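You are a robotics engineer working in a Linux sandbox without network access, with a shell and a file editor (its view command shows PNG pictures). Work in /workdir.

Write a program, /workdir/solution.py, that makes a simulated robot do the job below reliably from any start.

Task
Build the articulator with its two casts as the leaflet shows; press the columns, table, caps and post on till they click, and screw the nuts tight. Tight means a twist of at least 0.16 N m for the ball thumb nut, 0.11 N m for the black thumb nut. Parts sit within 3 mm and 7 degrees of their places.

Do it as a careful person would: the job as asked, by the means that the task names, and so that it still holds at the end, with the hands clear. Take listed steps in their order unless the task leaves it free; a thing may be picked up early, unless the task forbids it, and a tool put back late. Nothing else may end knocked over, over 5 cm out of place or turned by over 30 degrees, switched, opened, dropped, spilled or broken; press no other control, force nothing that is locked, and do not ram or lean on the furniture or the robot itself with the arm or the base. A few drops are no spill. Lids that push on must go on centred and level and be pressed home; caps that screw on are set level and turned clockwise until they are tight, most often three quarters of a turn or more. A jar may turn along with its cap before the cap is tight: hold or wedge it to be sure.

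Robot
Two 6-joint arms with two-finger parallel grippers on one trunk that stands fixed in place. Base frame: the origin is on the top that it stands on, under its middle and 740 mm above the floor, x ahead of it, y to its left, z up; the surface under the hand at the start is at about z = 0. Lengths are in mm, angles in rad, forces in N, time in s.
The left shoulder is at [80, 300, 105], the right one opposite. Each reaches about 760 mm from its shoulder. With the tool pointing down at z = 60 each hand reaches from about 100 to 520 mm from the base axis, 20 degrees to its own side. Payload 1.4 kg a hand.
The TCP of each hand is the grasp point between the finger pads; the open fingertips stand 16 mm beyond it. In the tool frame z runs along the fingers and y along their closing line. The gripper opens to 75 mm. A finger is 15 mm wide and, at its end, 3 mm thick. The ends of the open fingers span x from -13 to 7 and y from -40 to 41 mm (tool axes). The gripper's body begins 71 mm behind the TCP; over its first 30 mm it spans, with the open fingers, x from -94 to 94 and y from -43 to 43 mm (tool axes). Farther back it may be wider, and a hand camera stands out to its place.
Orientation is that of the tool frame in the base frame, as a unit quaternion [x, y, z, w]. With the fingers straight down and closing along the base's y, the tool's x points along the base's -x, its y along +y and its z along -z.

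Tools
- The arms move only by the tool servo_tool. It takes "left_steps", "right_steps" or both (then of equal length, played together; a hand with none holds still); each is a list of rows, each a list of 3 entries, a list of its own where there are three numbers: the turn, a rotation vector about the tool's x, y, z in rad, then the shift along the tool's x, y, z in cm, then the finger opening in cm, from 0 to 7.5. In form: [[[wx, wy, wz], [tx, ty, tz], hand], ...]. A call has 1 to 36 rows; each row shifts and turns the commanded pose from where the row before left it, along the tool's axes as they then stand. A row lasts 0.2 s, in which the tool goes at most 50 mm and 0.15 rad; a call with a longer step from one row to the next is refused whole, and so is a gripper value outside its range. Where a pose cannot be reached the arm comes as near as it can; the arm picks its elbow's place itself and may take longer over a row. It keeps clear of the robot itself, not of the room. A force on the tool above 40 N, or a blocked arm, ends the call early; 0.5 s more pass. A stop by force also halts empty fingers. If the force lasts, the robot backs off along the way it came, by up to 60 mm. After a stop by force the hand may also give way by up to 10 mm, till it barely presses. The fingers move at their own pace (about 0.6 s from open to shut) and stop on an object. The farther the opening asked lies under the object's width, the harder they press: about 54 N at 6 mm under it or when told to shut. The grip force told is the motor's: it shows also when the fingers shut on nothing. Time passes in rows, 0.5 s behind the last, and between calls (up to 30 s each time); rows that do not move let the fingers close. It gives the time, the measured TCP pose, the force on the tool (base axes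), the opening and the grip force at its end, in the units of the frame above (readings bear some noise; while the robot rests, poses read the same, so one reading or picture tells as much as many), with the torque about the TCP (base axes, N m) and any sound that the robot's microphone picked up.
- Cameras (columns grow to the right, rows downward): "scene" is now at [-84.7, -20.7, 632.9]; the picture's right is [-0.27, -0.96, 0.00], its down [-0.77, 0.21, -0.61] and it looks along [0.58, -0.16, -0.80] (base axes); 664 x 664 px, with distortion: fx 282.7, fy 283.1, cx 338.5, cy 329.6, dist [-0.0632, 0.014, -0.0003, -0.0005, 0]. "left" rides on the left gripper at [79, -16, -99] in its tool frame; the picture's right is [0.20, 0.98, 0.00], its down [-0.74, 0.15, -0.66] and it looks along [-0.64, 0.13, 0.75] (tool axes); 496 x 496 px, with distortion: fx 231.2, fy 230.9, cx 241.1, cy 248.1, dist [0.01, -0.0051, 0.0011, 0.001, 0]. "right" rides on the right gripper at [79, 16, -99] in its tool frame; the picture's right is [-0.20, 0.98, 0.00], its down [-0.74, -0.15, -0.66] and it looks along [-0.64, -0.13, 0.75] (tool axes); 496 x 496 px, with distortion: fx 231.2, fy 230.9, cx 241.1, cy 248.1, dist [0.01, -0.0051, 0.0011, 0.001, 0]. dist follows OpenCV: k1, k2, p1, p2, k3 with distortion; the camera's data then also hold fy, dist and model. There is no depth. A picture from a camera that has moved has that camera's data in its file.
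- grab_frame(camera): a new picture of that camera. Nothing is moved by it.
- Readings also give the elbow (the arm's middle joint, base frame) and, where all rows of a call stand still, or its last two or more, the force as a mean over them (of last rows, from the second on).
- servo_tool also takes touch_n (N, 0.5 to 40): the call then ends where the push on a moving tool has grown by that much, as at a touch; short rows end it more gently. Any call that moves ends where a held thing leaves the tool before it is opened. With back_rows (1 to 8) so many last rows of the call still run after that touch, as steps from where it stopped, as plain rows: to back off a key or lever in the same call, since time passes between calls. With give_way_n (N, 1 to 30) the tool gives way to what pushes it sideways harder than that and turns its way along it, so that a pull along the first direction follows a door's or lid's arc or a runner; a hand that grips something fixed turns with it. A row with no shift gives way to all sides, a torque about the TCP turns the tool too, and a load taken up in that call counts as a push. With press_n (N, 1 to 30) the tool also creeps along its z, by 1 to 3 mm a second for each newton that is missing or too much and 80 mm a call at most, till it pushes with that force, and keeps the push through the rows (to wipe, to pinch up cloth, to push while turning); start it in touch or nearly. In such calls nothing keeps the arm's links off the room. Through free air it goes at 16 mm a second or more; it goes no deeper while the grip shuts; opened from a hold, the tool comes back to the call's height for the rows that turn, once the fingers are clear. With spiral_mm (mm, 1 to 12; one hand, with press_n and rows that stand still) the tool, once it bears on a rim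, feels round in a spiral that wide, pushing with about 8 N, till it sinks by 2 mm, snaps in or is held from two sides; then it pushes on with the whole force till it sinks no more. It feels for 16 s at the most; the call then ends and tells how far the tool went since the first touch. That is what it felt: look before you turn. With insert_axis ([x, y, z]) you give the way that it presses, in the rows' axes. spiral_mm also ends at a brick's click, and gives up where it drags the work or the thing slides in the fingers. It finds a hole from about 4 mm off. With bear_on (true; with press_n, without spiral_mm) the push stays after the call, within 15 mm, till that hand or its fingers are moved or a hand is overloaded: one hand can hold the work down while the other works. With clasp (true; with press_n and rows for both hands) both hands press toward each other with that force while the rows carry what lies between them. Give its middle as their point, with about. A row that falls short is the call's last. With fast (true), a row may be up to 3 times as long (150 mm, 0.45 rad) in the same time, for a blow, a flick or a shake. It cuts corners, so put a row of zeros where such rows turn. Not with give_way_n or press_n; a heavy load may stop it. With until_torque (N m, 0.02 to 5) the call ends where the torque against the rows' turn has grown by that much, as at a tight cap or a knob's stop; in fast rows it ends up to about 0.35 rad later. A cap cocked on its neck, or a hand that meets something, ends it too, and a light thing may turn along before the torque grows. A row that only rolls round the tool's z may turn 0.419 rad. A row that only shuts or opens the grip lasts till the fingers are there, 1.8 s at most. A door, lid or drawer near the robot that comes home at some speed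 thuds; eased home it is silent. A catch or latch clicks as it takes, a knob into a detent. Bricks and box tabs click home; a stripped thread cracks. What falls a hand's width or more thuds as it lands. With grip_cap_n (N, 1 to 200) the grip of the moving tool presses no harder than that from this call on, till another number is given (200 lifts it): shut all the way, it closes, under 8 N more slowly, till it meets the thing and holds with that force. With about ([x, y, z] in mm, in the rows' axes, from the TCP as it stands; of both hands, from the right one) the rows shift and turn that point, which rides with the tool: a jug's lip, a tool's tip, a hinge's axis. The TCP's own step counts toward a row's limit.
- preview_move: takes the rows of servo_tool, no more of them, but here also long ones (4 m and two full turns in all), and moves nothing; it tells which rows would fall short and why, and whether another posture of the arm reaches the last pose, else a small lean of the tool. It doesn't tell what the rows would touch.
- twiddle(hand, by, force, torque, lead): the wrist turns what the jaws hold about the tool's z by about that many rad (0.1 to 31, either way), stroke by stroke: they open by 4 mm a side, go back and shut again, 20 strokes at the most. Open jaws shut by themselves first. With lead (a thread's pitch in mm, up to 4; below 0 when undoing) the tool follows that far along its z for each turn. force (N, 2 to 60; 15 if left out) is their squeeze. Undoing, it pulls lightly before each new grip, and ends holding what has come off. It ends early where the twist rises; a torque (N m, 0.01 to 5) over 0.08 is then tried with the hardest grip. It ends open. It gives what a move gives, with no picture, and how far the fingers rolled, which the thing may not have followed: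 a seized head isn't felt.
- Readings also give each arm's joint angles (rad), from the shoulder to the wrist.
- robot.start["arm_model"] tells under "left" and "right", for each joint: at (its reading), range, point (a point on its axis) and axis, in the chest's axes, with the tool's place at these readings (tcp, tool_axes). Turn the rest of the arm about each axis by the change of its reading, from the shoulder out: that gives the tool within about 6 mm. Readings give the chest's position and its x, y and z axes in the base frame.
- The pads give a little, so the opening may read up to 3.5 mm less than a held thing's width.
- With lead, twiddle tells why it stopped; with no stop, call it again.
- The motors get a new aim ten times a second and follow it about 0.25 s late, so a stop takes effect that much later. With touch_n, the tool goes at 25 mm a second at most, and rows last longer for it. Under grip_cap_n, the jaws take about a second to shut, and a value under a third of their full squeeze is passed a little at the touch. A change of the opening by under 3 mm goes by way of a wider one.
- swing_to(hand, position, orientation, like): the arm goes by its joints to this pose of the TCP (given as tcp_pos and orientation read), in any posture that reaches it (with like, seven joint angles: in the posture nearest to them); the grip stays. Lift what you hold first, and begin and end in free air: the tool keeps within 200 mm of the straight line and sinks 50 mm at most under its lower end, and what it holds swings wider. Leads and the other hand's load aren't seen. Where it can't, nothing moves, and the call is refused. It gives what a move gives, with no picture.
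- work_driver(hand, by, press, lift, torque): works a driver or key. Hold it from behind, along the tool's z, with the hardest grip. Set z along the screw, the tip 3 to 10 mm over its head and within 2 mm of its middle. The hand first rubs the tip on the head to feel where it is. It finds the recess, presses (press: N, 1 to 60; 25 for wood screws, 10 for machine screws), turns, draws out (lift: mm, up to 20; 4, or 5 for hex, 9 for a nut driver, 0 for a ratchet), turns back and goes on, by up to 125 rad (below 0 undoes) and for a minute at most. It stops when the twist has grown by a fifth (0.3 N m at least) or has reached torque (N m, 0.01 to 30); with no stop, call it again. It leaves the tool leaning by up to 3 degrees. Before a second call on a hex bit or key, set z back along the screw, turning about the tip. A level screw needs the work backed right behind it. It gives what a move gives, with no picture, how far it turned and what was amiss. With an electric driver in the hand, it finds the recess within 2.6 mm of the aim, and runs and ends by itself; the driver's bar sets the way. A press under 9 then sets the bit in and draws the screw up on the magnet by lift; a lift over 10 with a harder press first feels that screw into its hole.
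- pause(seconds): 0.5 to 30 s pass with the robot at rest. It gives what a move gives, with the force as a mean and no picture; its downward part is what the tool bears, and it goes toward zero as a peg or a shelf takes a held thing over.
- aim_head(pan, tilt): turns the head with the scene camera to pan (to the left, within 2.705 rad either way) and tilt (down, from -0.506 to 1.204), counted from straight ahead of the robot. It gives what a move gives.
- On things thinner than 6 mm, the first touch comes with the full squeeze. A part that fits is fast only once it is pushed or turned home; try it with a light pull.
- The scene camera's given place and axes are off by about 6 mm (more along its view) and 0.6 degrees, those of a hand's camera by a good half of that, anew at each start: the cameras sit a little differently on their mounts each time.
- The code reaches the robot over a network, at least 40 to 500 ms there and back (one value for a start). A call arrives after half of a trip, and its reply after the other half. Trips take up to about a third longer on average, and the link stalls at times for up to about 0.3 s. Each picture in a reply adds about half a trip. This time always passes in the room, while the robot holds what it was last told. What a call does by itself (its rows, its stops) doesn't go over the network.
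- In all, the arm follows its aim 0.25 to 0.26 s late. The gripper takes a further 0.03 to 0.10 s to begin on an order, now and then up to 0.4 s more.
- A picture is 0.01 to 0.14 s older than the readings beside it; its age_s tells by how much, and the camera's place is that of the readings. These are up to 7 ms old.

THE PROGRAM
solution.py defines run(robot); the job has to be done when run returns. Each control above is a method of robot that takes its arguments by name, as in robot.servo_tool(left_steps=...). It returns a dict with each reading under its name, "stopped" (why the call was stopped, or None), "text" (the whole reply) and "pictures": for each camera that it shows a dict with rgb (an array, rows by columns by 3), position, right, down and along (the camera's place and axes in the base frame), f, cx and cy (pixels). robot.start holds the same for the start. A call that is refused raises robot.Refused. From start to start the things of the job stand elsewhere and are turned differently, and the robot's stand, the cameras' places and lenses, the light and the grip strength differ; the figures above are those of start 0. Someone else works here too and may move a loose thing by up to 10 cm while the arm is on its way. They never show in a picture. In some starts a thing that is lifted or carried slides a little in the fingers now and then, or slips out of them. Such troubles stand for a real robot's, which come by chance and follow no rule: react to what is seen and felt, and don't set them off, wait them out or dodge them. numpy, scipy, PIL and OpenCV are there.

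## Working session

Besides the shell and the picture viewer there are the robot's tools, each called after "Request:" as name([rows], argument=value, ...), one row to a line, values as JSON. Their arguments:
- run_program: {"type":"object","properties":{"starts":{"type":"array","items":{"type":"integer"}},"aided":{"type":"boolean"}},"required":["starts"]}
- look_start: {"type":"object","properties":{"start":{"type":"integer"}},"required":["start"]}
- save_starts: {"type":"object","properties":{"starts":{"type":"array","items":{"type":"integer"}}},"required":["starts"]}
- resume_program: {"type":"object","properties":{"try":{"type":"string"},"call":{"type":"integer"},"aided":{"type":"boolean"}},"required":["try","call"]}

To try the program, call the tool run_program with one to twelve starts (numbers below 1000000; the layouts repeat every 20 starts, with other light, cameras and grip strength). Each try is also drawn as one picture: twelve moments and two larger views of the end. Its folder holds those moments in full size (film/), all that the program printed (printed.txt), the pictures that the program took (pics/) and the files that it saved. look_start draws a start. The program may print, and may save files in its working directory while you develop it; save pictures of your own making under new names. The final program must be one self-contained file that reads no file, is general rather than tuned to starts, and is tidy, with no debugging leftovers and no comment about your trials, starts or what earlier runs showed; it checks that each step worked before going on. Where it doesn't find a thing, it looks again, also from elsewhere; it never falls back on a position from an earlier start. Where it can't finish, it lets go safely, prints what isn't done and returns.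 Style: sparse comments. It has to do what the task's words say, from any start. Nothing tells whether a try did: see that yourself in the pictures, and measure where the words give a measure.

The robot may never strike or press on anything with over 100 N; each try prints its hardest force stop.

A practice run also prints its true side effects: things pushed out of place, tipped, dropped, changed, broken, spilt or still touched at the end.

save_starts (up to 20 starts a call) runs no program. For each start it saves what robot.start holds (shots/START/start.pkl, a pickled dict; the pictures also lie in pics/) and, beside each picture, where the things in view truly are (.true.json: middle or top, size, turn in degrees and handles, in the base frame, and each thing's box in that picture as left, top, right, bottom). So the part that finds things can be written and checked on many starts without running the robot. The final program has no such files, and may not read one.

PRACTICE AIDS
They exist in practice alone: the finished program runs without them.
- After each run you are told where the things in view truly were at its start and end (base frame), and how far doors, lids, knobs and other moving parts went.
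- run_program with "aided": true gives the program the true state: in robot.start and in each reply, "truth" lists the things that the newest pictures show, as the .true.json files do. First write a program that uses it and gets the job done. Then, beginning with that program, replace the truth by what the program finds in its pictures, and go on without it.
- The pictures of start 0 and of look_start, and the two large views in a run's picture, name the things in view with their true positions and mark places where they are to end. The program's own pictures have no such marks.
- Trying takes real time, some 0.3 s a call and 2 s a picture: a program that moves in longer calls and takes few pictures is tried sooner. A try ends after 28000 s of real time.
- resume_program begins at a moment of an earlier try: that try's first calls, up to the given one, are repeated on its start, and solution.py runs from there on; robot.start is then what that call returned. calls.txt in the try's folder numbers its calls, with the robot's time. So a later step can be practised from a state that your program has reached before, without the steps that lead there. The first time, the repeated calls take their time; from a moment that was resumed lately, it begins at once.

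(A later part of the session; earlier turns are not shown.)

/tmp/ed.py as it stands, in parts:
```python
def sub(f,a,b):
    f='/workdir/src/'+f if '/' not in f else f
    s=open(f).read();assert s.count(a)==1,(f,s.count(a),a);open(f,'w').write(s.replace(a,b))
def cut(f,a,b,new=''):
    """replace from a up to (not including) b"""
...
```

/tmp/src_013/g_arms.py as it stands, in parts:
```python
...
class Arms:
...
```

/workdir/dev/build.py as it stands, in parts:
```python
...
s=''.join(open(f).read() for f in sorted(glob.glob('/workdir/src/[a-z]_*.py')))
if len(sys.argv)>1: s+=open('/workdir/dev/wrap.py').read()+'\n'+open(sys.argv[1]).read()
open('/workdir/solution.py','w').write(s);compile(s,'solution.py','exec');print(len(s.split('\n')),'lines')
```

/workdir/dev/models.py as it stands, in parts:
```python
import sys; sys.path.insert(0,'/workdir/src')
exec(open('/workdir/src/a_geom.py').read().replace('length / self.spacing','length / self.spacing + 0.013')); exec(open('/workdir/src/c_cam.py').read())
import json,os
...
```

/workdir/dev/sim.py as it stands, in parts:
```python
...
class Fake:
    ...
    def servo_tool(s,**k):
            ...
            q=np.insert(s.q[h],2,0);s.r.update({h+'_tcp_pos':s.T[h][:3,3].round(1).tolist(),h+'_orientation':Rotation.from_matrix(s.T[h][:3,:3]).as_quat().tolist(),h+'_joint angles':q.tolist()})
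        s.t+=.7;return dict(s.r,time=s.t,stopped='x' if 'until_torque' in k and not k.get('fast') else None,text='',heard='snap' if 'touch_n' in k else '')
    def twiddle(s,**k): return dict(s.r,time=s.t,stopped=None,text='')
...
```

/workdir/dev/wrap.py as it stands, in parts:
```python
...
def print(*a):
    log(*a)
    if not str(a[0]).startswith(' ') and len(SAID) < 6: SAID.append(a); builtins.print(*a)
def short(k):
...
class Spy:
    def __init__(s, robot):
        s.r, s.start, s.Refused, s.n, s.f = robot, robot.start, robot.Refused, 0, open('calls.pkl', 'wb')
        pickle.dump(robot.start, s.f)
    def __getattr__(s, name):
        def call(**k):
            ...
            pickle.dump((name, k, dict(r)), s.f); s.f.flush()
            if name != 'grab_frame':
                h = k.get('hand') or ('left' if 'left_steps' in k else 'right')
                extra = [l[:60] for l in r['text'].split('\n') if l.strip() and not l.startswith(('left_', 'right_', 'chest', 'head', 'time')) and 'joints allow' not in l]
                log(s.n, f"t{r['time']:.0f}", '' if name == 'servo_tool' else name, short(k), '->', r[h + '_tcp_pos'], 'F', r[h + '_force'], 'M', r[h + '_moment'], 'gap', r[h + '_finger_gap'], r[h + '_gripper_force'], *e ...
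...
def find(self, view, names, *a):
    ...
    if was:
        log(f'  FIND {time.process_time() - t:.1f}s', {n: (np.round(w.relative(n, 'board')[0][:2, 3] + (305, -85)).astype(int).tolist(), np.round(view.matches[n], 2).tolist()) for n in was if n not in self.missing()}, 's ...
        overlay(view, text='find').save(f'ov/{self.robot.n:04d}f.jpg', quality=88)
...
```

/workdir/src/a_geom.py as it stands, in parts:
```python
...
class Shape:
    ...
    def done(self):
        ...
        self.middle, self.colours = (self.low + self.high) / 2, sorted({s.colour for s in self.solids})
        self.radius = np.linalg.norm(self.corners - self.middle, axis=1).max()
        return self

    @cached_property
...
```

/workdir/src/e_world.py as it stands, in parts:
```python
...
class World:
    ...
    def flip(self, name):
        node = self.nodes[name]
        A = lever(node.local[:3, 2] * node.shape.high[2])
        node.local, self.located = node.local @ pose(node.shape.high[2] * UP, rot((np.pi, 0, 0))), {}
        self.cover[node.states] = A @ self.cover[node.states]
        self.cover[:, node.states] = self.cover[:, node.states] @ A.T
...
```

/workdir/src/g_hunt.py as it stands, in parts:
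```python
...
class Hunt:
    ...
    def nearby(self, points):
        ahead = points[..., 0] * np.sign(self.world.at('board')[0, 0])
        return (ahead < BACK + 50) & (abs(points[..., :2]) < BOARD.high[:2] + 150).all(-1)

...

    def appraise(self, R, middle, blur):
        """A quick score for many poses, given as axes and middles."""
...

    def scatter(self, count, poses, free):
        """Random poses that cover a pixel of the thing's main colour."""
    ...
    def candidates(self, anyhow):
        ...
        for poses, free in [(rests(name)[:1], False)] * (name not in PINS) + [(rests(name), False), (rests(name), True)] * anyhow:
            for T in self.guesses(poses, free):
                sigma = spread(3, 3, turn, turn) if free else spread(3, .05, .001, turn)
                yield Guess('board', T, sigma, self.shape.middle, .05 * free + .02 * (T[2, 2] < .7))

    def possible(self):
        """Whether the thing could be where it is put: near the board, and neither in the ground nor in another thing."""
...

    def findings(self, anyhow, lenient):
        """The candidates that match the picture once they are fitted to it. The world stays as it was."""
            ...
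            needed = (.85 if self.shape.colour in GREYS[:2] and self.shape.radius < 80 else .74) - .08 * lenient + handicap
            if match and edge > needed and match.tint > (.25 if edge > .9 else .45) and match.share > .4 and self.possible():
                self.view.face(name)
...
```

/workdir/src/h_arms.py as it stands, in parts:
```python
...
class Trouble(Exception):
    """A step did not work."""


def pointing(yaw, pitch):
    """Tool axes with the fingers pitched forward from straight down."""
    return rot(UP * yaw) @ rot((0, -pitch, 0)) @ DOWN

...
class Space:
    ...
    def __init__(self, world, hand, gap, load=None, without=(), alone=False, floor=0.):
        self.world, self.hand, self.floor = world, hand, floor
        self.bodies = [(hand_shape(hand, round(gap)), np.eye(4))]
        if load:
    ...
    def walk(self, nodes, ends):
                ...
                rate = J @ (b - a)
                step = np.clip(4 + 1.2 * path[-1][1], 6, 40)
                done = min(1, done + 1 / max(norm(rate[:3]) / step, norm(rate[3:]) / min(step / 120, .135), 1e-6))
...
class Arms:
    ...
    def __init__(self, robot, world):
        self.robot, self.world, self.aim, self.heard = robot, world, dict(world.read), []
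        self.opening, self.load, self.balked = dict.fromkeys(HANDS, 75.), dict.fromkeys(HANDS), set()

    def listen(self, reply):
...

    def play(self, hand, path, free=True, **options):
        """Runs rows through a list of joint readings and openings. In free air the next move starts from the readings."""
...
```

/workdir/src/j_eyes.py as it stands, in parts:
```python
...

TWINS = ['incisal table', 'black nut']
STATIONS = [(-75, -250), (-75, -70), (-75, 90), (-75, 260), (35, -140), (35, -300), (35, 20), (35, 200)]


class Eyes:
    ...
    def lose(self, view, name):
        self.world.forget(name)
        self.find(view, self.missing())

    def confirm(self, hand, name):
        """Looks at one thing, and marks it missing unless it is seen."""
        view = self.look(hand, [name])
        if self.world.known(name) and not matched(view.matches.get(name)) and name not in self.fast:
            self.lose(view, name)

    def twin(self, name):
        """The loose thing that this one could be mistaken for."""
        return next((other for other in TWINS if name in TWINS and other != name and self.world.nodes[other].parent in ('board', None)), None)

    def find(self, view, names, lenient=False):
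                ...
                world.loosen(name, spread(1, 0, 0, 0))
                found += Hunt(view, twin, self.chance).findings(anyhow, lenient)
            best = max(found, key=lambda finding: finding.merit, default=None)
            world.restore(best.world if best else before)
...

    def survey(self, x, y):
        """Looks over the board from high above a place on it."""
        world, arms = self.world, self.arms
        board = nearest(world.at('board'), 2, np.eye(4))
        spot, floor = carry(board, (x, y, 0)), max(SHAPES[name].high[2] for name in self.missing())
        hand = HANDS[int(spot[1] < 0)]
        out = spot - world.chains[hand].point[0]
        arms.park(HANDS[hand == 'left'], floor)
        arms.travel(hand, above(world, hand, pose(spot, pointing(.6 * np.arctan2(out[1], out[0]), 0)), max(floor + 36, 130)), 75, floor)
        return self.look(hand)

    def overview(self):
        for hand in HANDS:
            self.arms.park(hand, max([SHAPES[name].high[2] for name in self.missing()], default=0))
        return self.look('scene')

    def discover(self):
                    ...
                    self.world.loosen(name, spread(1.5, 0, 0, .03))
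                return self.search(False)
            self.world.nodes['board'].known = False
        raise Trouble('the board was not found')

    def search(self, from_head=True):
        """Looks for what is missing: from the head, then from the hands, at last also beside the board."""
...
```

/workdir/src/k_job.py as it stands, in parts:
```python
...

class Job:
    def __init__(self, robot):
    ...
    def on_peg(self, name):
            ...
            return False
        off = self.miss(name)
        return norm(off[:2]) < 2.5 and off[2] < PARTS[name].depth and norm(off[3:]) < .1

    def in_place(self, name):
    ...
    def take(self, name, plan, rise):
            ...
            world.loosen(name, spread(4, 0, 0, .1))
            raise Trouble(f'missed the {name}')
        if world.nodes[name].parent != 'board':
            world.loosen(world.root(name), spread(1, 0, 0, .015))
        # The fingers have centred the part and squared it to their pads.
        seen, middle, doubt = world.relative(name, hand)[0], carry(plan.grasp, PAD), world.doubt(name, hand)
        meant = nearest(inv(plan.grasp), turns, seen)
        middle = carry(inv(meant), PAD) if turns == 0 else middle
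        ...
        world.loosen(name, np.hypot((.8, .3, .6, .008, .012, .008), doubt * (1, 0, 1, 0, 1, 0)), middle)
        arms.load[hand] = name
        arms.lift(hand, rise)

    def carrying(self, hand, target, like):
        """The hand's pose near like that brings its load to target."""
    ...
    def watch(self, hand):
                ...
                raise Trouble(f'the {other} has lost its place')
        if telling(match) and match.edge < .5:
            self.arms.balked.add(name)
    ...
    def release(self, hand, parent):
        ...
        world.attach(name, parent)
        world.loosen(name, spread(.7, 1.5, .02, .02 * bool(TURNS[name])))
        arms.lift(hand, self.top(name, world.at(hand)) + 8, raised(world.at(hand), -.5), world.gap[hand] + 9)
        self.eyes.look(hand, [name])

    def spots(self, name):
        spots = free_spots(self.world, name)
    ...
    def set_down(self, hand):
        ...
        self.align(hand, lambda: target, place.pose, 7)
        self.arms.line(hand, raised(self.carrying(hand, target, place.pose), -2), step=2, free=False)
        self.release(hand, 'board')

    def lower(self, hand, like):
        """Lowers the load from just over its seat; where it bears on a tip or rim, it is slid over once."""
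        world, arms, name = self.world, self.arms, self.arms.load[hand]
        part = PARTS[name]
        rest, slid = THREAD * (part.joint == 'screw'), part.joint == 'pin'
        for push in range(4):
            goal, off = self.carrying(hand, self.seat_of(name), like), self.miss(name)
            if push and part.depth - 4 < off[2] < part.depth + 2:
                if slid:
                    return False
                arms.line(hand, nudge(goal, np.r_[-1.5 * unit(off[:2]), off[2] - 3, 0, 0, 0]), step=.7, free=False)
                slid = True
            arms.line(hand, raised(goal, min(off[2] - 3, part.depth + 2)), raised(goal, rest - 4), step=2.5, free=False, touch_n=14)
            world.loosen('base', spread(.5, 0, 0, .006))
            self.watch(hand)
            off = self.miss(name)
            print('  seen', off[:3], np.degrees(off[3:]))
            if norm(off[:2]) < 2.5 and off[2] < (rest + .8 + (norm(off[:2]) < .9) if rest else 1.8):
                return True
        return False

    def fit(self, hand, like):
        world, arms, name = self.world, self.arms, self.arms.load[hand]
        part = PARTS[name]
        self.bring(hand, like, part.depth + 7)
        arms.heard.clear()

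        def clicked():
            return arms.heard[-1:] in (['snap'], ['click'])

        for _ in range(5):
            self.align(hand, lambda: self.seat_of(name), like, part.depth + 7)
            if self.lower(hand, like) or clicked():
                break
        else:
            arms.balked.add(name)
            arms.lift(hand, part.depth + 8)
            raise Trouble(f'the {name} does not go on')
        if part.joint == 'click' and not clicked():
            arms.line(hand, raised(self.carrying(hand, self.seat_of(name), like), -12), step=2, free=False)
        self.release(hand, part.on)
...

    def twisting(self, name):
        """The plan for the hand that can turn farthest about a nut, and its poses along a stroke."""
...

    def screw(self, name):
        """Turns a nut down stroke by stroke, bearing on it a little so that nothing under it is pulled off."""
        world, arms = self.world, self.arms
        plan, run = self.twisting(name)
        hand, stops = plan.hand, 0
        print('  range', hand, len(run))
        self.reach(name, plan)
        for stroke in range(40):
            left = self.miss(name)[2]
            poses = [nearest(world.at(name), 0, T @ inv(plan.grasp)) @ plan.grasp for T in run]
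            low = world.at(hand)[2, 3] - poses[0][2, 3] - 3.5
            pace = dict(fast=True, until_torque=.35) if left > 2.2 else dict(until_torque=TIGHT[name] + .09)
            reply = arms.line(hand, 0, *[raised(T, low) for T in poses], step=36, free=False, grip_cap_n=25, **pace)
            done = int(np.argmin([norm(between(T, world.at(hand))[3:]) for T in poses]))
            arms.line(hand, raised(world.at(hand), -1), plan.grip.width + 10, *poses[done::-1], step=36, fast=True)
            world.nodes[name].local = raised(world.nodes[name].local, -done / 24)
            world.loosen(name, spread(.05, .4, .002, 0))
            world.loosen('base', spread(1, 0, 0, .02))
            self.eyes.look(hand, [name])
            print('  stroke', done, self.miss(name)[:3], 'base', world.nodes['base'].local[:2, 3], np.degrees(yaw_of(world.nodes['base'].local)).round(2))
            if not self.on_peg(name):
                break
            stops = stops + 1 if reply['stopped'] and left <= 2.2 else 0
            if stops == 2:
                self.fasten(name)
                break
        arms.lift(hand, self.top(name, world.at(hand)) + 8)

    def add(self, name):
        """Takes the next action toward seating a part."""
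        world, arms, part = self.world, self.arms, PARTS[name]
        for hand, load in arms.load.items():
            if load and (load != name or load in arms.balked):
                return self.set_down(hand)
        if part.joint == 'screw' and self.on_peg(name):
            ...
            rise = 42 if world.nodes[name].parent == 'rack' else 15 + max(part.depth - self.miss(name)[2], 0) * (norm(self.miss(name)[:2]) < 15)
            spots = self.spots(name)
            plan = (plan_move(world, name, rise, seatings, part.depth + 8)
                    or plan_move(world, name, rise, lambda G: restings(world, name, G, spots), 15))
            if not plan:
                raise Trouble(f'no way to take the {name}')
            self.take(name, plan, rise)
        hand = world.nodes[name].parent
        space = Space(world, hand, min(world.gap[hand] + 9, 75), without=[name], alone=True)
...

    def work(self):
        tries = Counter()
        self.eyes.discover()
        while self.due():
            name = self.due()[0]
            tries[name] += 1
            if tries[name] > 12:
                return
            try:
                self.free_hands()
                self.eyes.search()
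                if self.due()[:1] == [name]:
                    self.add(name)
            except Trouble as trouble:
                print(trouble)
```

View /workdir/pics/a.png

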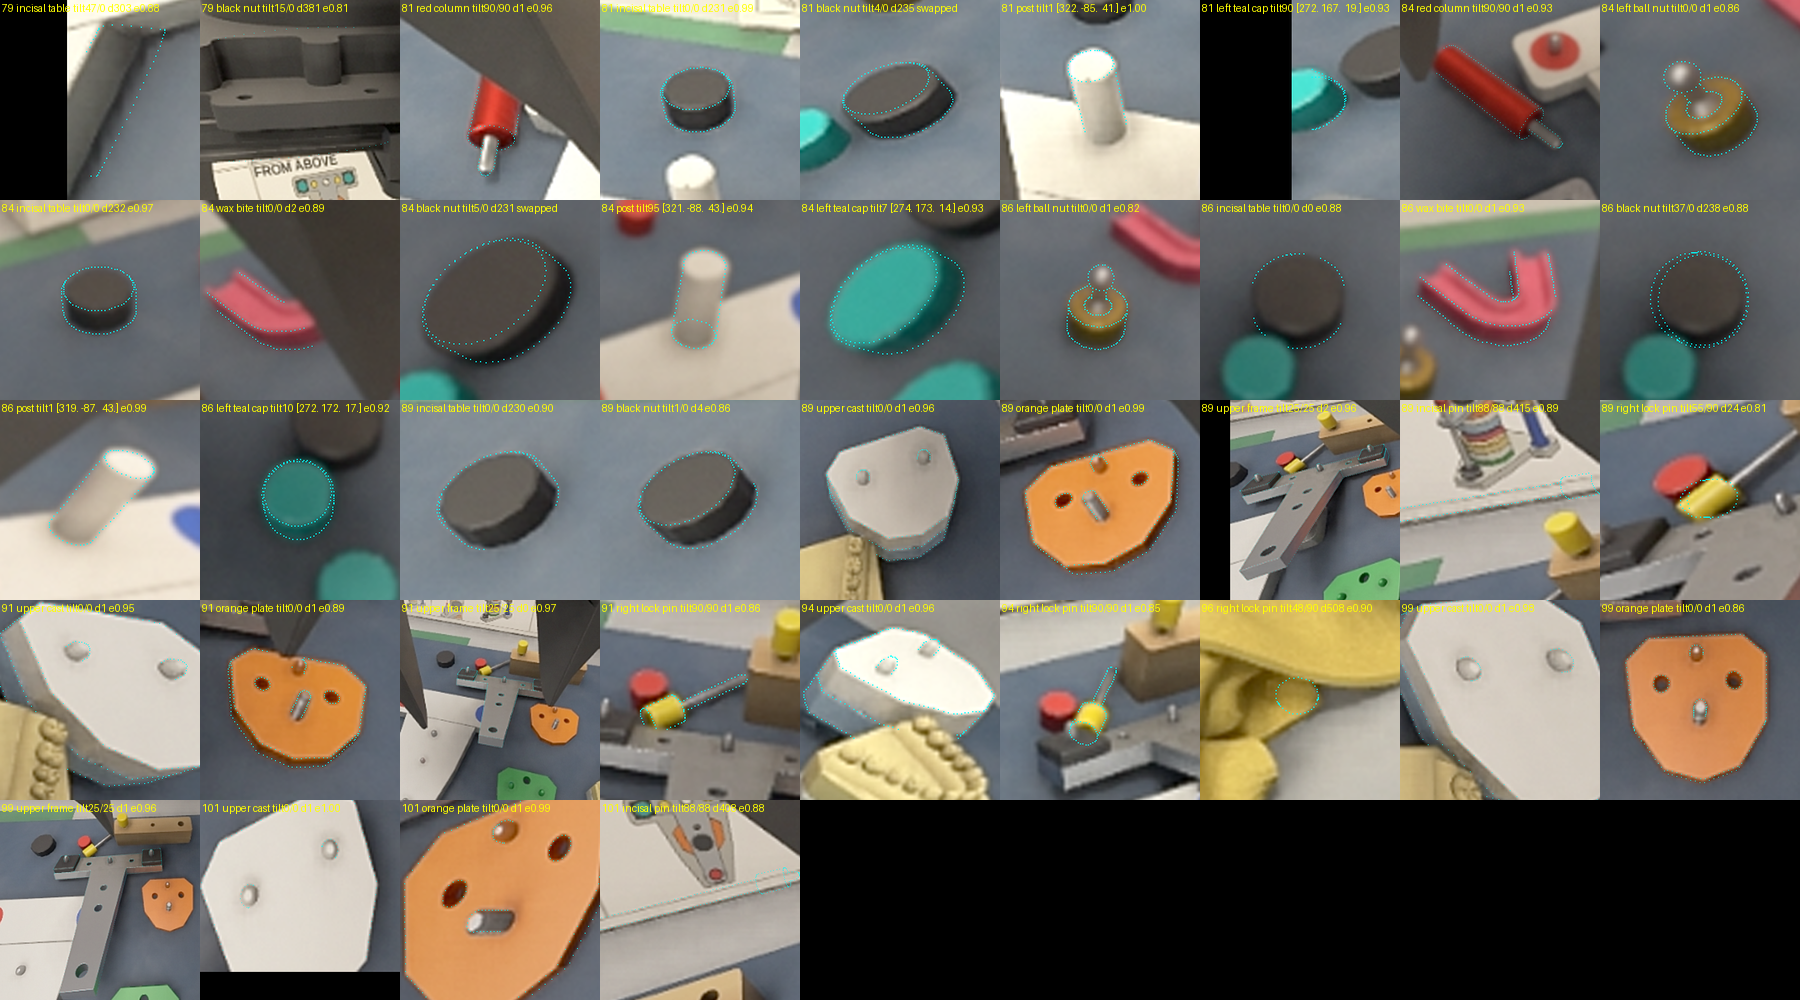

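```bash
cd /workdir; python3 - <<'E'
exec(open('/workdir/dev/ed.py').read())
cut('g_hunt.py','    def appraise(','    def scatter','''    def cues(self, R, middle, blur):
        """For many poses, given as axes and middles: their edges, their colour, its spill round them, and their size."""
        picture, back = self.view.picture, inv(self.camera)
        points, colours, size = self.aspects(R, middle)
        pixels = picture.project(points @ (back[:3, :3] @ R).transpose(0, 2, 1).astype(np.float32) + carry(back, middle)[:, None].astype(np.float32))
        cells = picture.cells(pixels)
        shown = ((points @ R[:, 2, :, None])[..., 0] + middle[:, 2:] > self.behind[cells]) & picture.inside(pixels, 0)
        edge = picture.edge_score(pixels[:, :48], (pixels[:, 48:96] - pixels[:, :48])[..., ::-1] * (1, -1), shown[:, :48], blur)
        tint = (self.evidence[colours, cells[:, 96:128]] * shown[:, 96:128]).mean(1)
        return edge, tint, np.maximum(self.main[cells[:, 128:]], 0).mean(1), size

    def appraise(self, R, middle, blur):
        edge, tint, spill, size = self.cues(R, middle, blur)
        return (edge + .6 * (tint - spill)) * size ** .15

''')
cut('g_hunt.py',"    def possible(","    def findings(",'''    def plausible(self):
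        """Whether the thing could lie as it is put: near the board, inside nothing, not afloat, and standing out in the picture."""
        world, shape, T = self.world, self.shape, self.world.relative(self.name, 'board')[0]
        points = carry(T, shape.cloud)
        low = (points[:, 2] - ground(points)).min()
        gap = min([world.shape(other).distance(carry(world.relative('board', other)[0], points), 9)
                   for other in world.things()[1:] if world.root(other) != world.root(self.name)], default=9)
        _, tint, spill, _ = self.cues(T[None, :3, :3], carry(T, shape.middle)[None], 3)
        borne = gap < 5 or low < 5 and (shape.footings @ T[2, :3]).max() > .97
        return (self.nearby(points.mean(0)) and low > -6 and gap > -4.5 and borne and spill[0] < .4
                and (tint[0] > .1 or shape.colour in GREYS[:2]))

''')
sub('g_hunt.py',"self.possible():","(parent != 'board' or self.plausible()):")
sub('g_hunt.py',"(ahead < BACK + 50)","(ahead < BACK + 10)")
sub('j_eyes.py',"""                found += Hunt(view, twin, self.chance).findings(anyhow, lenient)
""","""                found += [f._replace(merit=f.merit * (.8 if world.known(name) else 1)) for f in Hunt(view, twin, self.chance).findings(anyhow, lenient)]
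""")
E
(python3 dev/u4.py a 8 11 > /tmp/a.txt 2>&1 &  python3 dev/u4.py b 12 17 19 > /tmp/b.txt 2>&1; wait; cat /tmp/a.txt /tmp/b.txt | sed 's/-- miss.*//' | cut -c1-330)
```

```text
start8 79 39s  
start8 81 32s red column tilt90/90 d1 e0.96 | incisal table tilt4/0 d3 e0.98 | black nut tilt0/0 d0 e0.98 | post tilt1 [319. -87.  44.] e0.99 | left teal cap tilt90 [272. 167.  19.] e0.93 
start8 84 31s red column tilt90/90 d18 e0.94 | left ball nut tilt0/0 d1 e0.87 | incisal table tilt5/0 d1 e0.92 | wax bite tilt0/0 d2 e0.89 | black nut tilt0/0 d0 e0.97 | post tilt0 [320. -87.  43.] e0.98 | left teal cap tilt6 [272. 170.  17.] e0.95 
start8 86 32s left ball nut tilt0/0 d1 e0.80 | incisal table tilt0/0 d0 e0.88 | wax bite tilt0/0 d1 e0.93 | post tilt1 [320. -87.  43.] e0.97 | left teal cap tilt10 [273. 172.  17.] e0.93 
start8 89 35s incisal table tilt0/0 d230 e0.91 
start8 91 33s  
start11 89 19s upper cast tilt0/0 d1 e0.97 | orange plate tilt0/0 d1 e0.99 | upper frame tilt25/25 d0 e0.97 
start11 91 17s upper cast tilt0/0 d1 e0.96 | orange plate tilt0/0 d1 e0.89 | upper frame tilt24/25 d7 e0.95 | right lock pin tilt90/90 d1 e0.86 
start11 94 16s upper cast tilt0/0 d1 e0.96 | right lock pin tilt90/90 d1 e0.83 
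start11 96 17s  
start11 99 18s upper cast tilt0/0 d1 e0.98 | orange plate tilt0/0 d1 e0.86 | upper frame tilt25/25 d1 e0.97 
start11 101 21s upper cast tilt0/0 d1 e1.00 | orange plate tilt0/0 d1 e0.99 
start12 91 27s  
start12 93 21s incisal table tilt1/0 d1 e0.94 | post tilt0 [325. 186.  24.] e0.98 | left teal cap tilt180 [295.  40.  14.] e0.98 
start12 96 20s red column tilt87/90 d1 e0.91 | left ball nut tilt90/86 d0 e0.82 | incisal table tilt1/0 d2 e0.92 | post tilt0 [325. 185.  24.] e0.97 | left teal cap tilt180 [296.  40.  14.] e0.93 
start12 98 21s left ball nut tilt135/86 d10 e0.92 | post tilt0 [325. 184.  24.] e1.00 | left teal cap tilt180 [295.  40.  14.] e1.00 
start12 101 25s  
start12 103 23s  
start17 87 23s  
start17 89 21s green plate tilt1/0 d1 e0.92 | black nut tilt0/0 d0 e0.95 | left lock pin tilt90/90 d1 e0.83 | red cap tilt0 [361. -84.  14.] e0.97 
start17 92 20s lower cast tilt6/8 d5 e0.91 | black nut tilt0/0 d1 e0.95 | left lock pin tilt90/90 d1 e0.84 | red cap tilt0 [361. -85.  14.] e0.98 
start17 94 20s lower cast tilt7/8 d4 e0.94 
start17 97 19s black nut tilt5/0 d5 e0.96 | red cap tilt0 [360. -84.  14.] e1.00 
start17 99 21s  
start19 71 18s upper cast tilt90/90 d1 e0.94 | upper frame tilt0/0 d1 e0.90 
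start19 73 17s upper frame tilt0/0 d1 e0.88 
start19 76 16s right lock pin tilt2/3 d0 e0.95 
start19 78 15s right lock pin tilt2/3 d0 e0.95 
start19 81 19s orange plate tilt20/21 d0 e0.85 | upper frame tilt0/0 d1 e0.96 | incisal pin tilt4/4 d0 e0.92 | right lock pin tilt1/3 d0 e0.95 
start19 83 19s upper frame tilt0/0 d1 e0.92 | incisal pin tilt4/4 d0 e0.95 | right lock pin tilt2/3 d1 e0.94 
```

```bash
cd /workdir; python3 - <<'E'
exec(open('/workdir/dev/ed.py').read())
sub('g_hunt.py','''            for T in self.guesses(poses, free):
''','''            guesses = self.guesses(poses, free)
            for T in guesses + [T @ self.shape.reversal for T in guesses[:2] if anyhow and name not in PLAIN]:
''')
sub('a_geom.py','''        self.radius = np.linalg.norm(self.corners - self.middle, axis=1).max()
''','''        self.radius = np.linalg.norm(self.corners - self.middle, axis=1).max()
        self.reversal = pose(2 * self.solids[0].middle[2] * UP, rot((np.pi, 0, 0)))
''')
sub('e_world.py','''        A = lever(node.local[:3, 2] * node.shape.high[2])
        node.local, self.located = node.local @ pose(node.shape.high[2] * UP, rot((np.pi, 0, 0))), {}
''','''        A = lever(node.local[:3, :3] @ node.shape.reversal[:3, 3])
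        node.local, self.located = node.local @ node.shape.reversal, {}
''')
cut('j_eyes.py','    def search(',None,'''    def hint(self, name):
        """Where on the board a thing was last."""
        world = self.world
        return carry(inv(nearest(world.at('board'), 2, np.eye(4))) @ world.at(name), SHAPES[name].middle)[:2]

    def search(self):
        """Looks for what is missing: where it was last, where the head sees it, and all over the board."""
        world = self.world
        for lenient in (False, True):
            seen_before = [name for name in self.missing() if world.nodes[name].parent]
            stations = STATIONS + lenient * OUTSKIRTS
            for name in seen_before[:1]:
                self.find(self.survey(*self.hint(name) + self.chance.normal(0, 12, 2)), self.missing(), lenient)
                if name in self.missing():
                    self.find(self.overview(), [name])
                    if name in self.missing():
                        stations = sorted(stations, key=lambda spot: norm(spot - self.hint(name)))
                    else:
                        world.forget(name)
                        stations = [self.hint(name)] + stations
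            for station in stations:
                if not self.missing():
                    return
                self.find(self.survey(*station), self.missing(), lenient)
        if self.missing():
            raise Defeat('not found: ' + ', '.join(self.missing()))
''')
sub('j_eyes.py','''(35, 20), (35, 200)]
''','''(35, 20), (35, 200)]
OUTSKIRTS = [(-160, -220), (-160, 200), (-20, -400), (-20, 380), (90, -220), (90, 100)]
''')
sub('j_eyes.py','return self.search(False)','return')
sub('j_eyes.py',"raise Trouble('the board was not found')","raise Defeat('the board was not found')")
cut('j_eyes.py','    def survey(','    def overview(','''    def survey(self, x, y):
        """Looks over the board from high above a place on it, or above a place nearer to the arm's middle reach."""
        world, arms = self.world, self.arms
        spot = carry(nearest(world.at('board'), 2, np.eye(4)), (x, y, 0))
        floor, hand = max([SHAPES[name].high[2] for name in self.missing()], default=0), HANDS[int(spot[1] < 0)]
        out, space = (spot - world.chains[hand].point[0]) * (1, 1, 0), Space(world, hand, 75, alone=True)
        arms.park(HANDS[hand == 'left'], floor)
        for shift, height in product((0, 30, 60, 100), max(floor + 36, 130) + np.array([0, 40, 80])):
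            T = pose(spot + shift * unit(out) * np.sign(300 - norm(out)), pointing(.6 * heading(out), 0))
            goal = above(world, hand, T, height)
            if goal is not None and space.clearance(goal) > 18:
                arms.travel(hand, goal, 75, floor)
                break
        return self.look(hand)

''')
sub('j_eyes.py','''        view = self.look(hand, [name])
        if self.world.known(name) and not matched(view.matches.get(name)) and name not in self.fast:
            self.lose(view, name)
''','''        view = self.look(hand, [name])
        if self.world.known(name) and name not in self.fast:
            if not matched(view.matches.get(name)):
                self.lose(view, name)
            elif name in self.arms.fallen:
                view.face(name)
''')
sub('h_arms.py','''    """A step did not work."""
''','''    """A step did not work."""


class Defeat(Exception):
    """The job cannot go on."""
''')
sub('h_arms.py','''        self.opening, self.load, self.balked = dict.fromkeys(HANDS, 75.), dict.fromkeys(HANDS), set()
''','''        self.opening, self.load, self.balked, self.fallen = dict.fromkeys(HANDS, 75.), dict.fromkeys(HANDS), set(), set()
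''')
sub('h_arms.py','''            world.forget(name)
            raise''','''            world.forget(name)
            self.fallen.add(name)
            self.balked.discard(name)
            raise''')
sub('h_arms.py','''    def play(self''','''    def clicked(self):
        return self.heard[-1:] in (['snap'], ['click'])

    def play(self''')
sub('h_arms.py','''        self.world, self.hand, self.floor = world, hand, floor
''','''        self.world, self.hand, self.floor, self.stride = world, hand, floor, 24 if load else 40
''')
sub('h_arms.py',"np.clip(4 + 1.2 * path[-1][1], 6, 40)","np.clip(4 + 1.2 * path[-1][1], 6, self.stride)")

sub('k_job.py','''            raise Trouble(f'missed the {name}')
''','''            raise Trouble(f'missed the {name}')
        twin = self.eyes.twin(name)
        if twin and (world.gap[hand] > TWIN_GAP) != (name == 'incisal table') and abs(plan.grasp[2, 1]) < .1:
            world.swap(name, twin)
            raise Trouble(f'this is the {twin}')
''')
sub('j_eyes.py',"TWINS = ['incisal table', 'black nut']\n","TWINS, TWIN_GAP = ['incisal table', 'black nut'], 29.7\n")
sub('k_job.py',"        if telling(match) and match.edge < .5:","        if telling(match) and match.edge < .5 and name not in self.arms.balked:")
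sub('k_job.py','''        world.loosen(name, spread(.7, 1.5, .02, .02 * bool(TURNS[name])))
''','''        world.loosen(name, spread(.7, 1.5, .02, .02))
''')
sub('k_job.py','''        self.eyes.look(hand, [name])

    def spots''','''        self.eyes.confirm(hand, name)

    def spots''')
sub('k_job.py',"self.arms.line(hand, raised(self.carrying(hand, target, place.pose), -2), step=2, free=False)","self.arms.line(hand, raised(self.carrying(hand, target, place.pose), -3), step=2, free=False, touch_n=10)")
cut('k_job.py','    def lower(','    def twisting(','''    def lower(self, hand, like):
        """Lowers the load from just over its seat. A part that bears on a tip or rim is slid over once; a pin goes in by stages."""
        world, arms, name = self.world, self.arms, self.arms.load[hand]
        part = PARTS[name]
        rest, pin = THREAD * (part.joint == 'screw'), part.joint == 'pin'
        slid = pin
        for push in range(4 + pin):
            goal, off = self.carrying(hand, self.seat_of(name), like), self.miss(name)
            if push and part.depth - 4 < off[2] < part.depth + 2:
                if slid:
                    return False
                arms.line(hand, nudge(goal, np.r_[-1.5 * unit(off[:2]), off[2] - 3, 0, 0, 0]), step=.7, free=False)
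                slid = True
            end = rest - 4 if not pin else max(off[2] - 55, -4) if push else part.depth - 12
            arms.line(hand, raised(goal, min(off[2] - 3, part.depth + 2)), raised(goal, end), step=2.5 + 2 * pin, free=False, touch_n=14)
            if arms.clicked() and part.joint == 'click':
                return True
            world.loosen('base', spread(.5, 0, 0, .006))
            self.watch(hand)
            off = self.miss(name)
            aside = norm(off[:2])
            print('  seen', off[:3], np.degrees(off[3:]))
            if pin and not push and aside > 2.8:
                return False
            if aside < (6 if pin else 2.5) and off[2] < (rest + .8 + (aside < .9) if rest else 3.5 if push > pin and part.joint != 'click' else 1.8):
                return True
        return False

    def fit(self, hand, like):
        arms, name = self.arms, self.arms.load[hand]
        part = PARTS[name]
        self.bring(hand, like, part.depth + 7)
        for _ in range(5):
            arms.heard.clear()
            self.align(hand, lambda: self.seat_of(name), like, part.depth + 7)
            if self.lower(hand, like):
                return self.finish(hand, like)
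        arms.balked.add(name)
        arms.lift(hand, part.depth + 8)
        if name in PLAIN and name in arms.fallen:
            self.world.flip(name)
        raise Trouble(f'the {name} does not go on')

    def finish(self, hand, like, again=False):
        """Presses a part home if it has yet to click, lets it go, and checks how it sits."""
        world, arms, name = self.world, self.arms, self.arms.load[hand]
        part = PARTS[name]

        def seated(sigma):
            world.expect(name, part.on, nearest(pose(part.seat), part.turns, world.relative(name, part.on)[0]), sigma)

        if part.joint == 'click' and not arms.clicked():
            arms.line(hand, raised(self.carrying(hand, self.seat_of(name), like), -12), step=2, free=False)
        if part.joint == 'click' and arms.clicked():
            world.loosen(name, spread(1, 1, .01, .01))
            world.loosen('base', spread(.5, 0, 0, .006))
            seated(spread(.7, 1, .02, 1))
        self.release(hand, part.on)
        print('  ends', world.nodes[name].local[:3, 3], np.degrees(rotvec(world.nodes[name].local)))
        if not self.on_peg(name):
            raise Trouble(f'the {name} does not sit right')
        if part.joint == 'click' and self.miss(name)[2] < (2.5 if arms.clicked() else 1 if again else -9):
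            self.fasten(name)
        if self.in_place(name):
            seated(spread(.3, .4, .004, 1) if part.joint == 'click' else spread(.8, .6, .008, 1))
        if name in COVERS:
            self.fasten(COVERS[name])

''')
sub('k_job.py','''        off = self.miss(name)
        return norm(off[:2]) < 2.5 and off[2] < PARTS[name].depth and norm(off[3:]) < .1
''','''        off, pin = self.miss(name), name in PINS
        aside = off[:2] + cross(off[3:], SHAPES[name].middle * pin)[:2]
        return norm(aside) < 2.5 and off[2] < PARTS[name].depth and norm(off[3:]) < .1
''')
cut('k_job.py','    def screw(','    def add(','''    def screw(self, name):
        """Turns a nut down stroke by stroke, bearing on it a little so that nothing under it is pulled off.
        The fingers slip before the thread could strip. Once it is snug, they squeeze harder till the twist is enough."""
        world, arms = self.world, self.arms
        plan, run = self.twisting(name)
        hand, squeeze, snug, idle, heights = plan.hand, 14 + 70 * TIGHT[name], False, [.09], []
        print('  range', hand, len(run))
        self.reach(name, plan)
        while self.on_peg(name) and name not in self.eyes.fast and (len(heights) < 10 or heights[-1] < heights[-10] - .4):
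            poses = [nearest(world.at(name), 0, T @ inv(plan.grasp)) @ plan.grasp for T in run[:5 if snug else None]]
            low = world.at(hand)[2, 3] - poses[0][2, 3] - (1.5 if snug else 3.5)
            reply = arms.line(hand, 0, *[raised(T, low) for T in poses], step=36, free=False, fast=True, grip_cap_n=squeeze)
            done = int(np.argmin([norm(between(T, world.at(hand))[3:]) for T in poses]))
            arms.line(hand, raised(world.at(hand), -1), plan.grip.width + 10, *poses[done::-1], step=36, fast=True)
            world.nodes[name].local = raised(world.nodes[name].local, -done / 24 * (not snug))
            world.loosen(name, spread(.05, .4, .002, 0))
            world.loosen('base', spread(1, 0, 0, .02))
            self.eyes.look(hand, [name])
            heights.append(self.miss(name)[2])
            twist = reply[hand + '_moment'][2] - np.median(idle)
            print('  stroke', done, self.miss(name)[:3], 'twist', twist, squeeze, 'base', world.nodes['base'].local[:2, 3], np.degrees(yaw_of(world.nodes['base'].local)).round(2))
            if reply['stopped']:
                continue
            if heights[-1] > 2:
                idle.append(reply[hand + '_moment'][2])
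            elif snug and twist > TIGHT[name] + .07:
                self.fasten(name)
            elif snug and twist > .05:
                squeeze = min(squeeze + 5, 55)
            else:
                snug = twist > .05
        arms.lift(hand, self.top(name, world.at(hand)) + 8)

''')
sub('k_job.py','''            spots = self.spots(name)
''','''            spots, again = self.spots(name), part.joint == 'click' and self.on_peg(name)
''')
sub('k_job.py','''            self.take(name, plan, rise)
''','''            arms.heard.clear()
            self.take(name, plan, rise * (not again))
            if again:
                return self.finish(plan.hand, world.at(plan.hand), again)
''')
sub('k_job.py','''        arms.load[hand] = name
        arms.lift(hand, rise)
''','''        arms.load[hand] = name
        if rise:
            arms.lift(hand, rise)
''')
E
grep -n "Lost\|Defeat" src/*.py; grep -n "ADD\|^[0-9]* t" runs/014_start4/log.txt | grep -A1 ADD | grep -v "^--" | cut -c1-40 | paste - - | awk '{print $1,$2,$3,$4,$5,$6}' | head -40; W=230 dev/lg.sh 014_start4 "ADD blue column" "ADD cross" | cut -c1-200
```

```text
src/h_arms.py:13:class Defeat(Exception):
src/j_eyes.py:133:        raise Defeat('the board was not found')
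src/j_eyes.py:160:            raise Defeat('not found: ' + ', '.join(self.missing()))
37:ADD red column 40:25 t71 l=10rows
58:ADD blue column 61:40 t95 l=18rows
94:ADD cross bar 97:65 t134 l=23rows
116:ADD left ball nut 119:81 t162
138:ADD left ball nut 141:97 t185
276:ADD right ball nut 279:199 t622
301:ADD right ball nut 304:217 t648
380:ADD green plate 383:274 t849 r=8rows
464:ADD green plate 466:331 t923 r=16rows
474:ADD green plate 477:338 t932 r=2rows
485:ADD green plate 488:345 t942 r=1rows
491:ADD green plate 494:347 t944 r=1rows
502:ADD green plate 505:354 t952 r=2rows
508:ADD green plate 511:356 t962 r=34rows
530:ADD incisal table 533:372 t994 l=27rows
555:ADD lower cast 558:389 t1024 r=10rows
576:ADD wax bite 579:404 t1048 r=13rows
597:ADD upper cast 600:419 t1070 r=18rows
618:ADD orange plate 621:434 t1093 r=10rows
639:ADD upper frame 642:449 t1115 r=14rows
654:ADD upper frame 657:459 t1131 r=5rows
675:ADD black nut 678:474 t1158 r=16rows
696:ADD black nut 699:489 t1179 r=15rows
761:ADD post 764:537 t1338 r=24rows [250.2
783:ADD left teal cap 786:553 t1365
806:ADD right teal cap 809:570 t1397
827:ADD incisal pin 830:585 t1421 r=7rows
921:ADD incisal pin 923:650 t1553 r=9rows
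ADD blue column
SNAP 39
 plan 1.8s left c0.55 grip0 pitch 24 slant 24 yaw -8
40 t95 l=18rows [78.7 272.8 -16.8] [-0.35 -0.28 -0.8] g33 -> [414.5,220.1,121.0] F [-1.0,0.7,-0.9] M [-0.04,-0.04,-0.05] gap 32.5 0.1
41 LOOK left 0.3s all 0.84 {'blue column': [0.96,286.91,0.95,0.97]}
42 t97 l=5rows [18.9 1.3 47.1] [0. -0.01 -0.] g33 -> [415.7,220.5,72.5] F [-1.3,0.3,2.4] M [0.01,0.09,-0.08] gap 32.5 0.1
43 LOOK left 0.3s all 0.87 {}
44 t99 l=3rows [2. -0.3 6.8] 0 g33 -> [416.6,221.0,64.6] F [-1.2,-0.8,2.2] M [-0.02,0.06,-0.02] gap 32.5 0.1
45 t100 l=1rows 0 0 g0 grip_cap_n=200 -> [416.4,220.8,63.6] F [3.2,-2.0,2.2] M [0.1,0.08,0.01] gap 17.7 49.5
46 t101 l=2rows [-5.5 -0.5 -12.8] 0 g0 -> [417.7,220.1,74.9] F [-0.6,-0.2,-4.4] M [0.02,-0.06,0.03] gap 17.8 49.4
47 t108 l=28rows [0.2 -346.2 23.8] [0.59 0.13 0.39] g0 -> [306.8,-136.6,125.8] F [-6.4,9.2,-4.8] M [-0.02,-0.06,0.05] gap 17.5 49.5
48 LOOK left 1.0s all 0.94 {'blue column': [0.74,249.09,0.83,0.68]}
49 t110 l=4rows [5.2 -1.9 15.1] [0.01 0.04 0.] g0 -> [305.2,-137.8,111.4] F [4.3,-8.5,8.1] M [0.18,0.01,0.01] gap 17.5 49.9
50 LOOK left 0.8s all 0.94 {'blue column': [0.81,253.49,0.91,0.72]}
 off [1.46 -0.14 -1.48] [-3.43 -3.04 -0.] in hand [18.24 0.39 59.45]
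51 t112 l=4rows [-4.6 0.1 -0.1] [0. 0.08 -0.] g0 -> [307.8,-142.4,112.4] F [1.9,-2.4,4.1] M [0.09,-0.03,0.0] gap 17.5 49.8
52 LOOK left 0.5s all 0.94 {'blue column': [0.79,256.67,0.89,0.72]}
 off [-1.7 -0.09 -2.36] [2. 1.48 -0.01] in hand [20.81 0.37 59.62]
53 t114 l=4rows [0.8 1.4 -2.7] [-0. -0.05 -0.] g0 -> [306.8,-139.2,112.8] F [4.6,-9.3,5.9] M [0.1,0.02,0.02] gap 17.5 50.4
54 LOOK left 0.7s all 0.94 {'blue column': [0.81,273.02,0.87,0.74]}
 off [-4.49 4.87 -4.09] [3.18 2.69 -0.02] in hand [25.48 0.21 59.79]
55 t118 l=11rows [6. 0.9 19.1] [-0. -0.07 0.] g0 touch_n=14 -> [307.4,-139.9,97.7] F [2.1,-3.7,10.5] M [0.1,-0.15,0.04] gap 17.5 50.0 heard: snap
56 LOOK left 0.7s all 0.93 {'blue column': [0.83,270.4,0.9,0.75]}
 seen [0.7 -0.28 1.81] [-1.18 -1.01 0.]
57 t120 l=4rows [1. 0.1 0.5] [-0. 0.02 -0.] g0 touch_n=14 -> [307.6,-139.8,98.6] F [-5.3,8.9,-2.9] M [-0.34,-0.21,0.01] gap 17.6 50.0 stopped in row 4 (left hand): the force on the tool changed 
58 LOOK left 0.6s all 0.93 {'blue column': [0.89,261.78,0.92,0.73]}
 seen [0.54 -0.03 2.53] [-0.03 -0.21 0.]
59 t123 l=4rows [2.7 0.1 5.9] 0 g0 touch_n=14 -> [307.4,-139.4,98.7] F [-6.5,10.6,-4.8] M [-0.24,-0.31,0.0] gap 17.5 50.1 stopped in row 4 (left hand): the force on the tool changed 
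60 LOOK left 0.5s all 0.94 {'blue column': [0.88,257.87,0.92,0.72]}
 seen [0.98 -0.82 2.76] [-0.97 -0.9 0.]
61 t125 l=4rows [2.4 0.3 6.3] [0. 0.02 -0.] g0 touch_n=14 -> [307.5,-139.1,97.5] F [0.6,-3.3,11.4] M [0.11,-0.33,0.06] gap 17.6 49.5
62 LOOK left 0.5s all 0.94 {'blue column': [0.85,257.52,0.92,0.73]}
 seen [0.62 -0.49 2.28] [-0.58 -0.43 0.]
63 t128 l=8rows [-18.2 -1.5 -47.4] 0 g27 -> [309.9,-140.8,143.3] F [-3.8,6.8,-1.9] M [-0.03,-0.07,0.04] gap 26.7 0.1
64 LOOK left 0.6s all 0.95 {'blue column': [0.92,291.99,0.95,0.97]}
 ends [-0.09 -54.75 19.3] [-0.04 -0.11 -44.75]
ADD cross bar
```

```bash
cd /workdir; python3 - <<'E'
exec(open('/workdir/dev/ed.py').read())
sub('j_eyes.py',"Space(world, hand, 75, alone=True)\n","Space(world, hand, 75, arms.load[hand], alone=True)\n")
sub('j_eyes.py',"np.array([0, 40, 80])","np.arange(0, 161, 40)")
sub('k_job.py','''            if not plan:
                raise Trouble(f'no way to take the {name}')
''','''            if not plan:
                return self.make_room(name)
''')
sub('k_job.py','''    def add(self, name):''','''    def make_room(self, name):
        """For a part that cannot be taken: looks at it again, and moves a loose neighbour away."""
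        world = self.world
        self.eyes.inspect(name)
        cloud = carry(world.at(name), SHAPES[name].cloud)
        gaps = {other: SHAPES[other].distance(carry(inv(world.at(other)), cloud), 60) for other in self.due()
                if other != name and world.known(other) and world.nodes[other].parent == 'board'}
        for other in sorted(gaps, key=gaps.get)[:3]:
            spots = self.spots(other)
            plan = gaps[other] < 45 and plan_move(world, other, 15, lambda G: restings(world, other, G, spots), 15)
            if plan:
                self.take(other, plan, 15)
                return self.set_down(plan.hand)
        raise Trouble(f'no way to take the {name}')

    def add(self, name):''')
sub('j_eyes.py','''    def search(self):''','''    def inspect(self, name):
        """Looks afresh for a thing where it is believed to be."""
        self.world.forget(name)
        self.search()

    def search(self):''')
cut('k_job.py','    def work(self',None,'''    def work(self):
        tries = Counter()
        self.eyes.discover()
        while self.due():
            name = self.due()[0]
            tries[name] += 1
            if tries[name] > TRIES:
                raise Defeat(f'giving up on the {name}')
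            try:
                self.free_hands()
                self.eyes.search()
                if self.due()[:1] == [name]:
                    self.add(name)
            except Trouble as trouble:
                print(trouble)

    def wind_up(self, hand):
        """Sets down what a hand still holds, and draws it back."""
        for step in (self.free_hands, lambda: self.arms.load[hand] and self.set_down(hand), lambda: self.arms.park(hand)):
            try:
                step()
            except Trouble as trouble:
                print(trouble)


def run(robot):
    job = Job(robot)
    try:
        job.work()
    except (Trouble, Defeat, robot.Refused) as trouble:
        print(trouble)
    for hand in HANDS:
        job.wind_up(hand)
    print('Not done: ' + ', '.join(job.due()) if job.due() else 'The articulator is built.')
''')
sub('k_job.py','''class Job:''','''TRIES = 14


class Job:''')
open('/workdir/dev/m7.py','w').write('''TRIES, LIMIT = 8, 2500
class Enough(BaseException): pass
_run, _add2 = run, Job.add
def add(self, name):
    if self.arms.robot.t > LIMIT: raise Enough
    return _add2(self, name)
Job.add = add
def run(robot):
    robot = Spy(robot)
    try: _run(robot)
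    except Enough: builtins.print('time limit')
    except Exception as e:
        log(traceback.format_exc()); builtins.print(repr(e))
    builtins.print('t', round(robot.t), 'calls', robot.n, 'cpu', round(time.process_time()))
''')
sub('/workdir/dev/wrap.py',"        pickle.dump(robot.start, s.f)\n","        pickle.dump(robot.start, s.f); s.t = 0\n")
sub('/workdir/dev/wrap.py',"            if name != 'grab_frame':\n","            if name != 'grab_frame':\n                s.t = r['time']\n")
sub('/workdir/dev/wrap.py',"len(SAID) < 6: SAID.append(a); builtins.print(*a)","(len(SAID) < 6 or str(a[0])[0].isupper()): SAID.append(a); builtins.print(str(a[0])[:60])")
sub('/workdir/dev/wrap.py',"np.round(view.matches[n], 2).tolist())","round(np.degrees(tilt_of(w.at(n)))), np.round(view.matches.get(n, 0), 2).tolist())")
sub('/workdir/dev/sim.py',"        s.t+=.7;return dict(s.r,time=s.t,stopped='x' if 'until_torque' in k and not k.get('fast') else None,","        s.t+=.7;j=JOB[0];n=(j.due()+['post'])[0]\n        for h in HANDS: s.r[h+'_moment']=[0,0,.4 if n in TIGHT and j.world.known(n) and j.miss(n)[2]<.7 else .09]\n        return dict(s.r,time=s.t,stopped=None,")
E
python3 dev/build.py dev/m7.py && python3 dev/sim.py 0; grep -c . /tmp/sim_start0/log.txt; grep -E "^ADD|plan" /tmp/sim_start0/log.txt | paste -s | cut -c1-2500; tail -n 5 /tmp/sim_start0/log.txt | cut -c1-200
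```

```text
2159 lines
The articulator is built.
t 764 calls 297 cpu 52
cpu 51 sim 764
462
ADD red column	  plan 1.0s left c0.33 grip0 pitch 8 slant 8 yaw -75	ADD blue column	  plan 2.2s left c0.57 grip0 pitch 24 slant 24 yaw 0	ADD cross bar	  plan 0.4s right c0.25 grip0 pitch 8 slant 8 yaw 90	ADD left ball nut	  plan 1.6s left c0.32 grip0 pitch 16 slant 16 yaw -27	ADD left ball nut	ADD right ball nut	  plan 2.5s left c0.57 grip0 pitch 32 slant 32 yaw -12	ADD right ball nut	ADD green plate	  plan 1.1s right c0.67 grip0 pitch 16 slant 16 yaw 138	ADD incisal table	  plan 0.4s left c0.05 grip0 pitch 0 slant 0 yaw -27	ADD lower cast	  plan 1.6s right c1.07 grip1 pitch 32 slant 32 yaw 42	ADD wax bite	  plan 0.4s right c0.42 grip0 pitch 16 slant 16 yaw 20	ADD upper cast	  plan 0.7s right c0.39 grip0 pitch 0 slant 0 yaw -42	ADD orange plate	  plan 0.8s right c0.84 grip2 pitch 16 slant 16 yaw 90	ADD upper frame	  plan 0.2s right c0.44 grip0 pitch 16 slant 16 yaw 0	ADD black nut	  plan 0.9s right c0.35 grip0 pitch 8 slant 8 yaw 85	ADD black nut	ADD post	  plan 2.5s left c0.62 grip0 pitch 24 slant 24 yaw -5	ADD left teal cap	  plan 1.5s right c0.38 grip0 pitch 16 slant 16 yaw 71	ADD right teal cap	  plan 3.0s right c0.57 grip0 pitch 32 slant 32 yaw 65	ADD incisal pin	  plan 2.2s right c0.63 grip0 pitch 32 slant 32 yaw -12	ADD left lock pin	  plan 2.6s right c0.75 grip0 pitch 16 slant 16 yaw 63	ADD right lock pin	  plan 1.8s right c0.61 grip0 pitch 24 slant 24 yaw 3	ADD red cap	  plan 0.9s right c0.34 grip0 pitch 16 slant 16 yaw 63
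295 t759  r=8rows [ 5.3  0.1 18.2] [-0.  0.  0.] g0 touch_n=14 -> [191.4, -87.7, 175.5] F [-0.4, 0.4, -0.4] M [0, 0, 0.09] gap 16.8 0.1
296 t761  r=5rows [ -5.    0.  -17.1] [ 0. -0. -0.] g26 -> [191.4, -87.6, 193.3] F [-0.4, 0.4, -0.4] M [0, 0, 0.09] gap 25.8 0.1
  ends [  0.02  -0.02 121.62] [  0.03  -0.01 -74.94]
297 t764  r=13rows [  13.4 -353.3  -28. ] [ 0.48 -0.11  1.37] g26 -> [311.7, -391.7, 216.3] F [-0.4, 0.4, -0.4] M [0, 0, 0.09] gap 25.8 0.1
The articulator is built.
```

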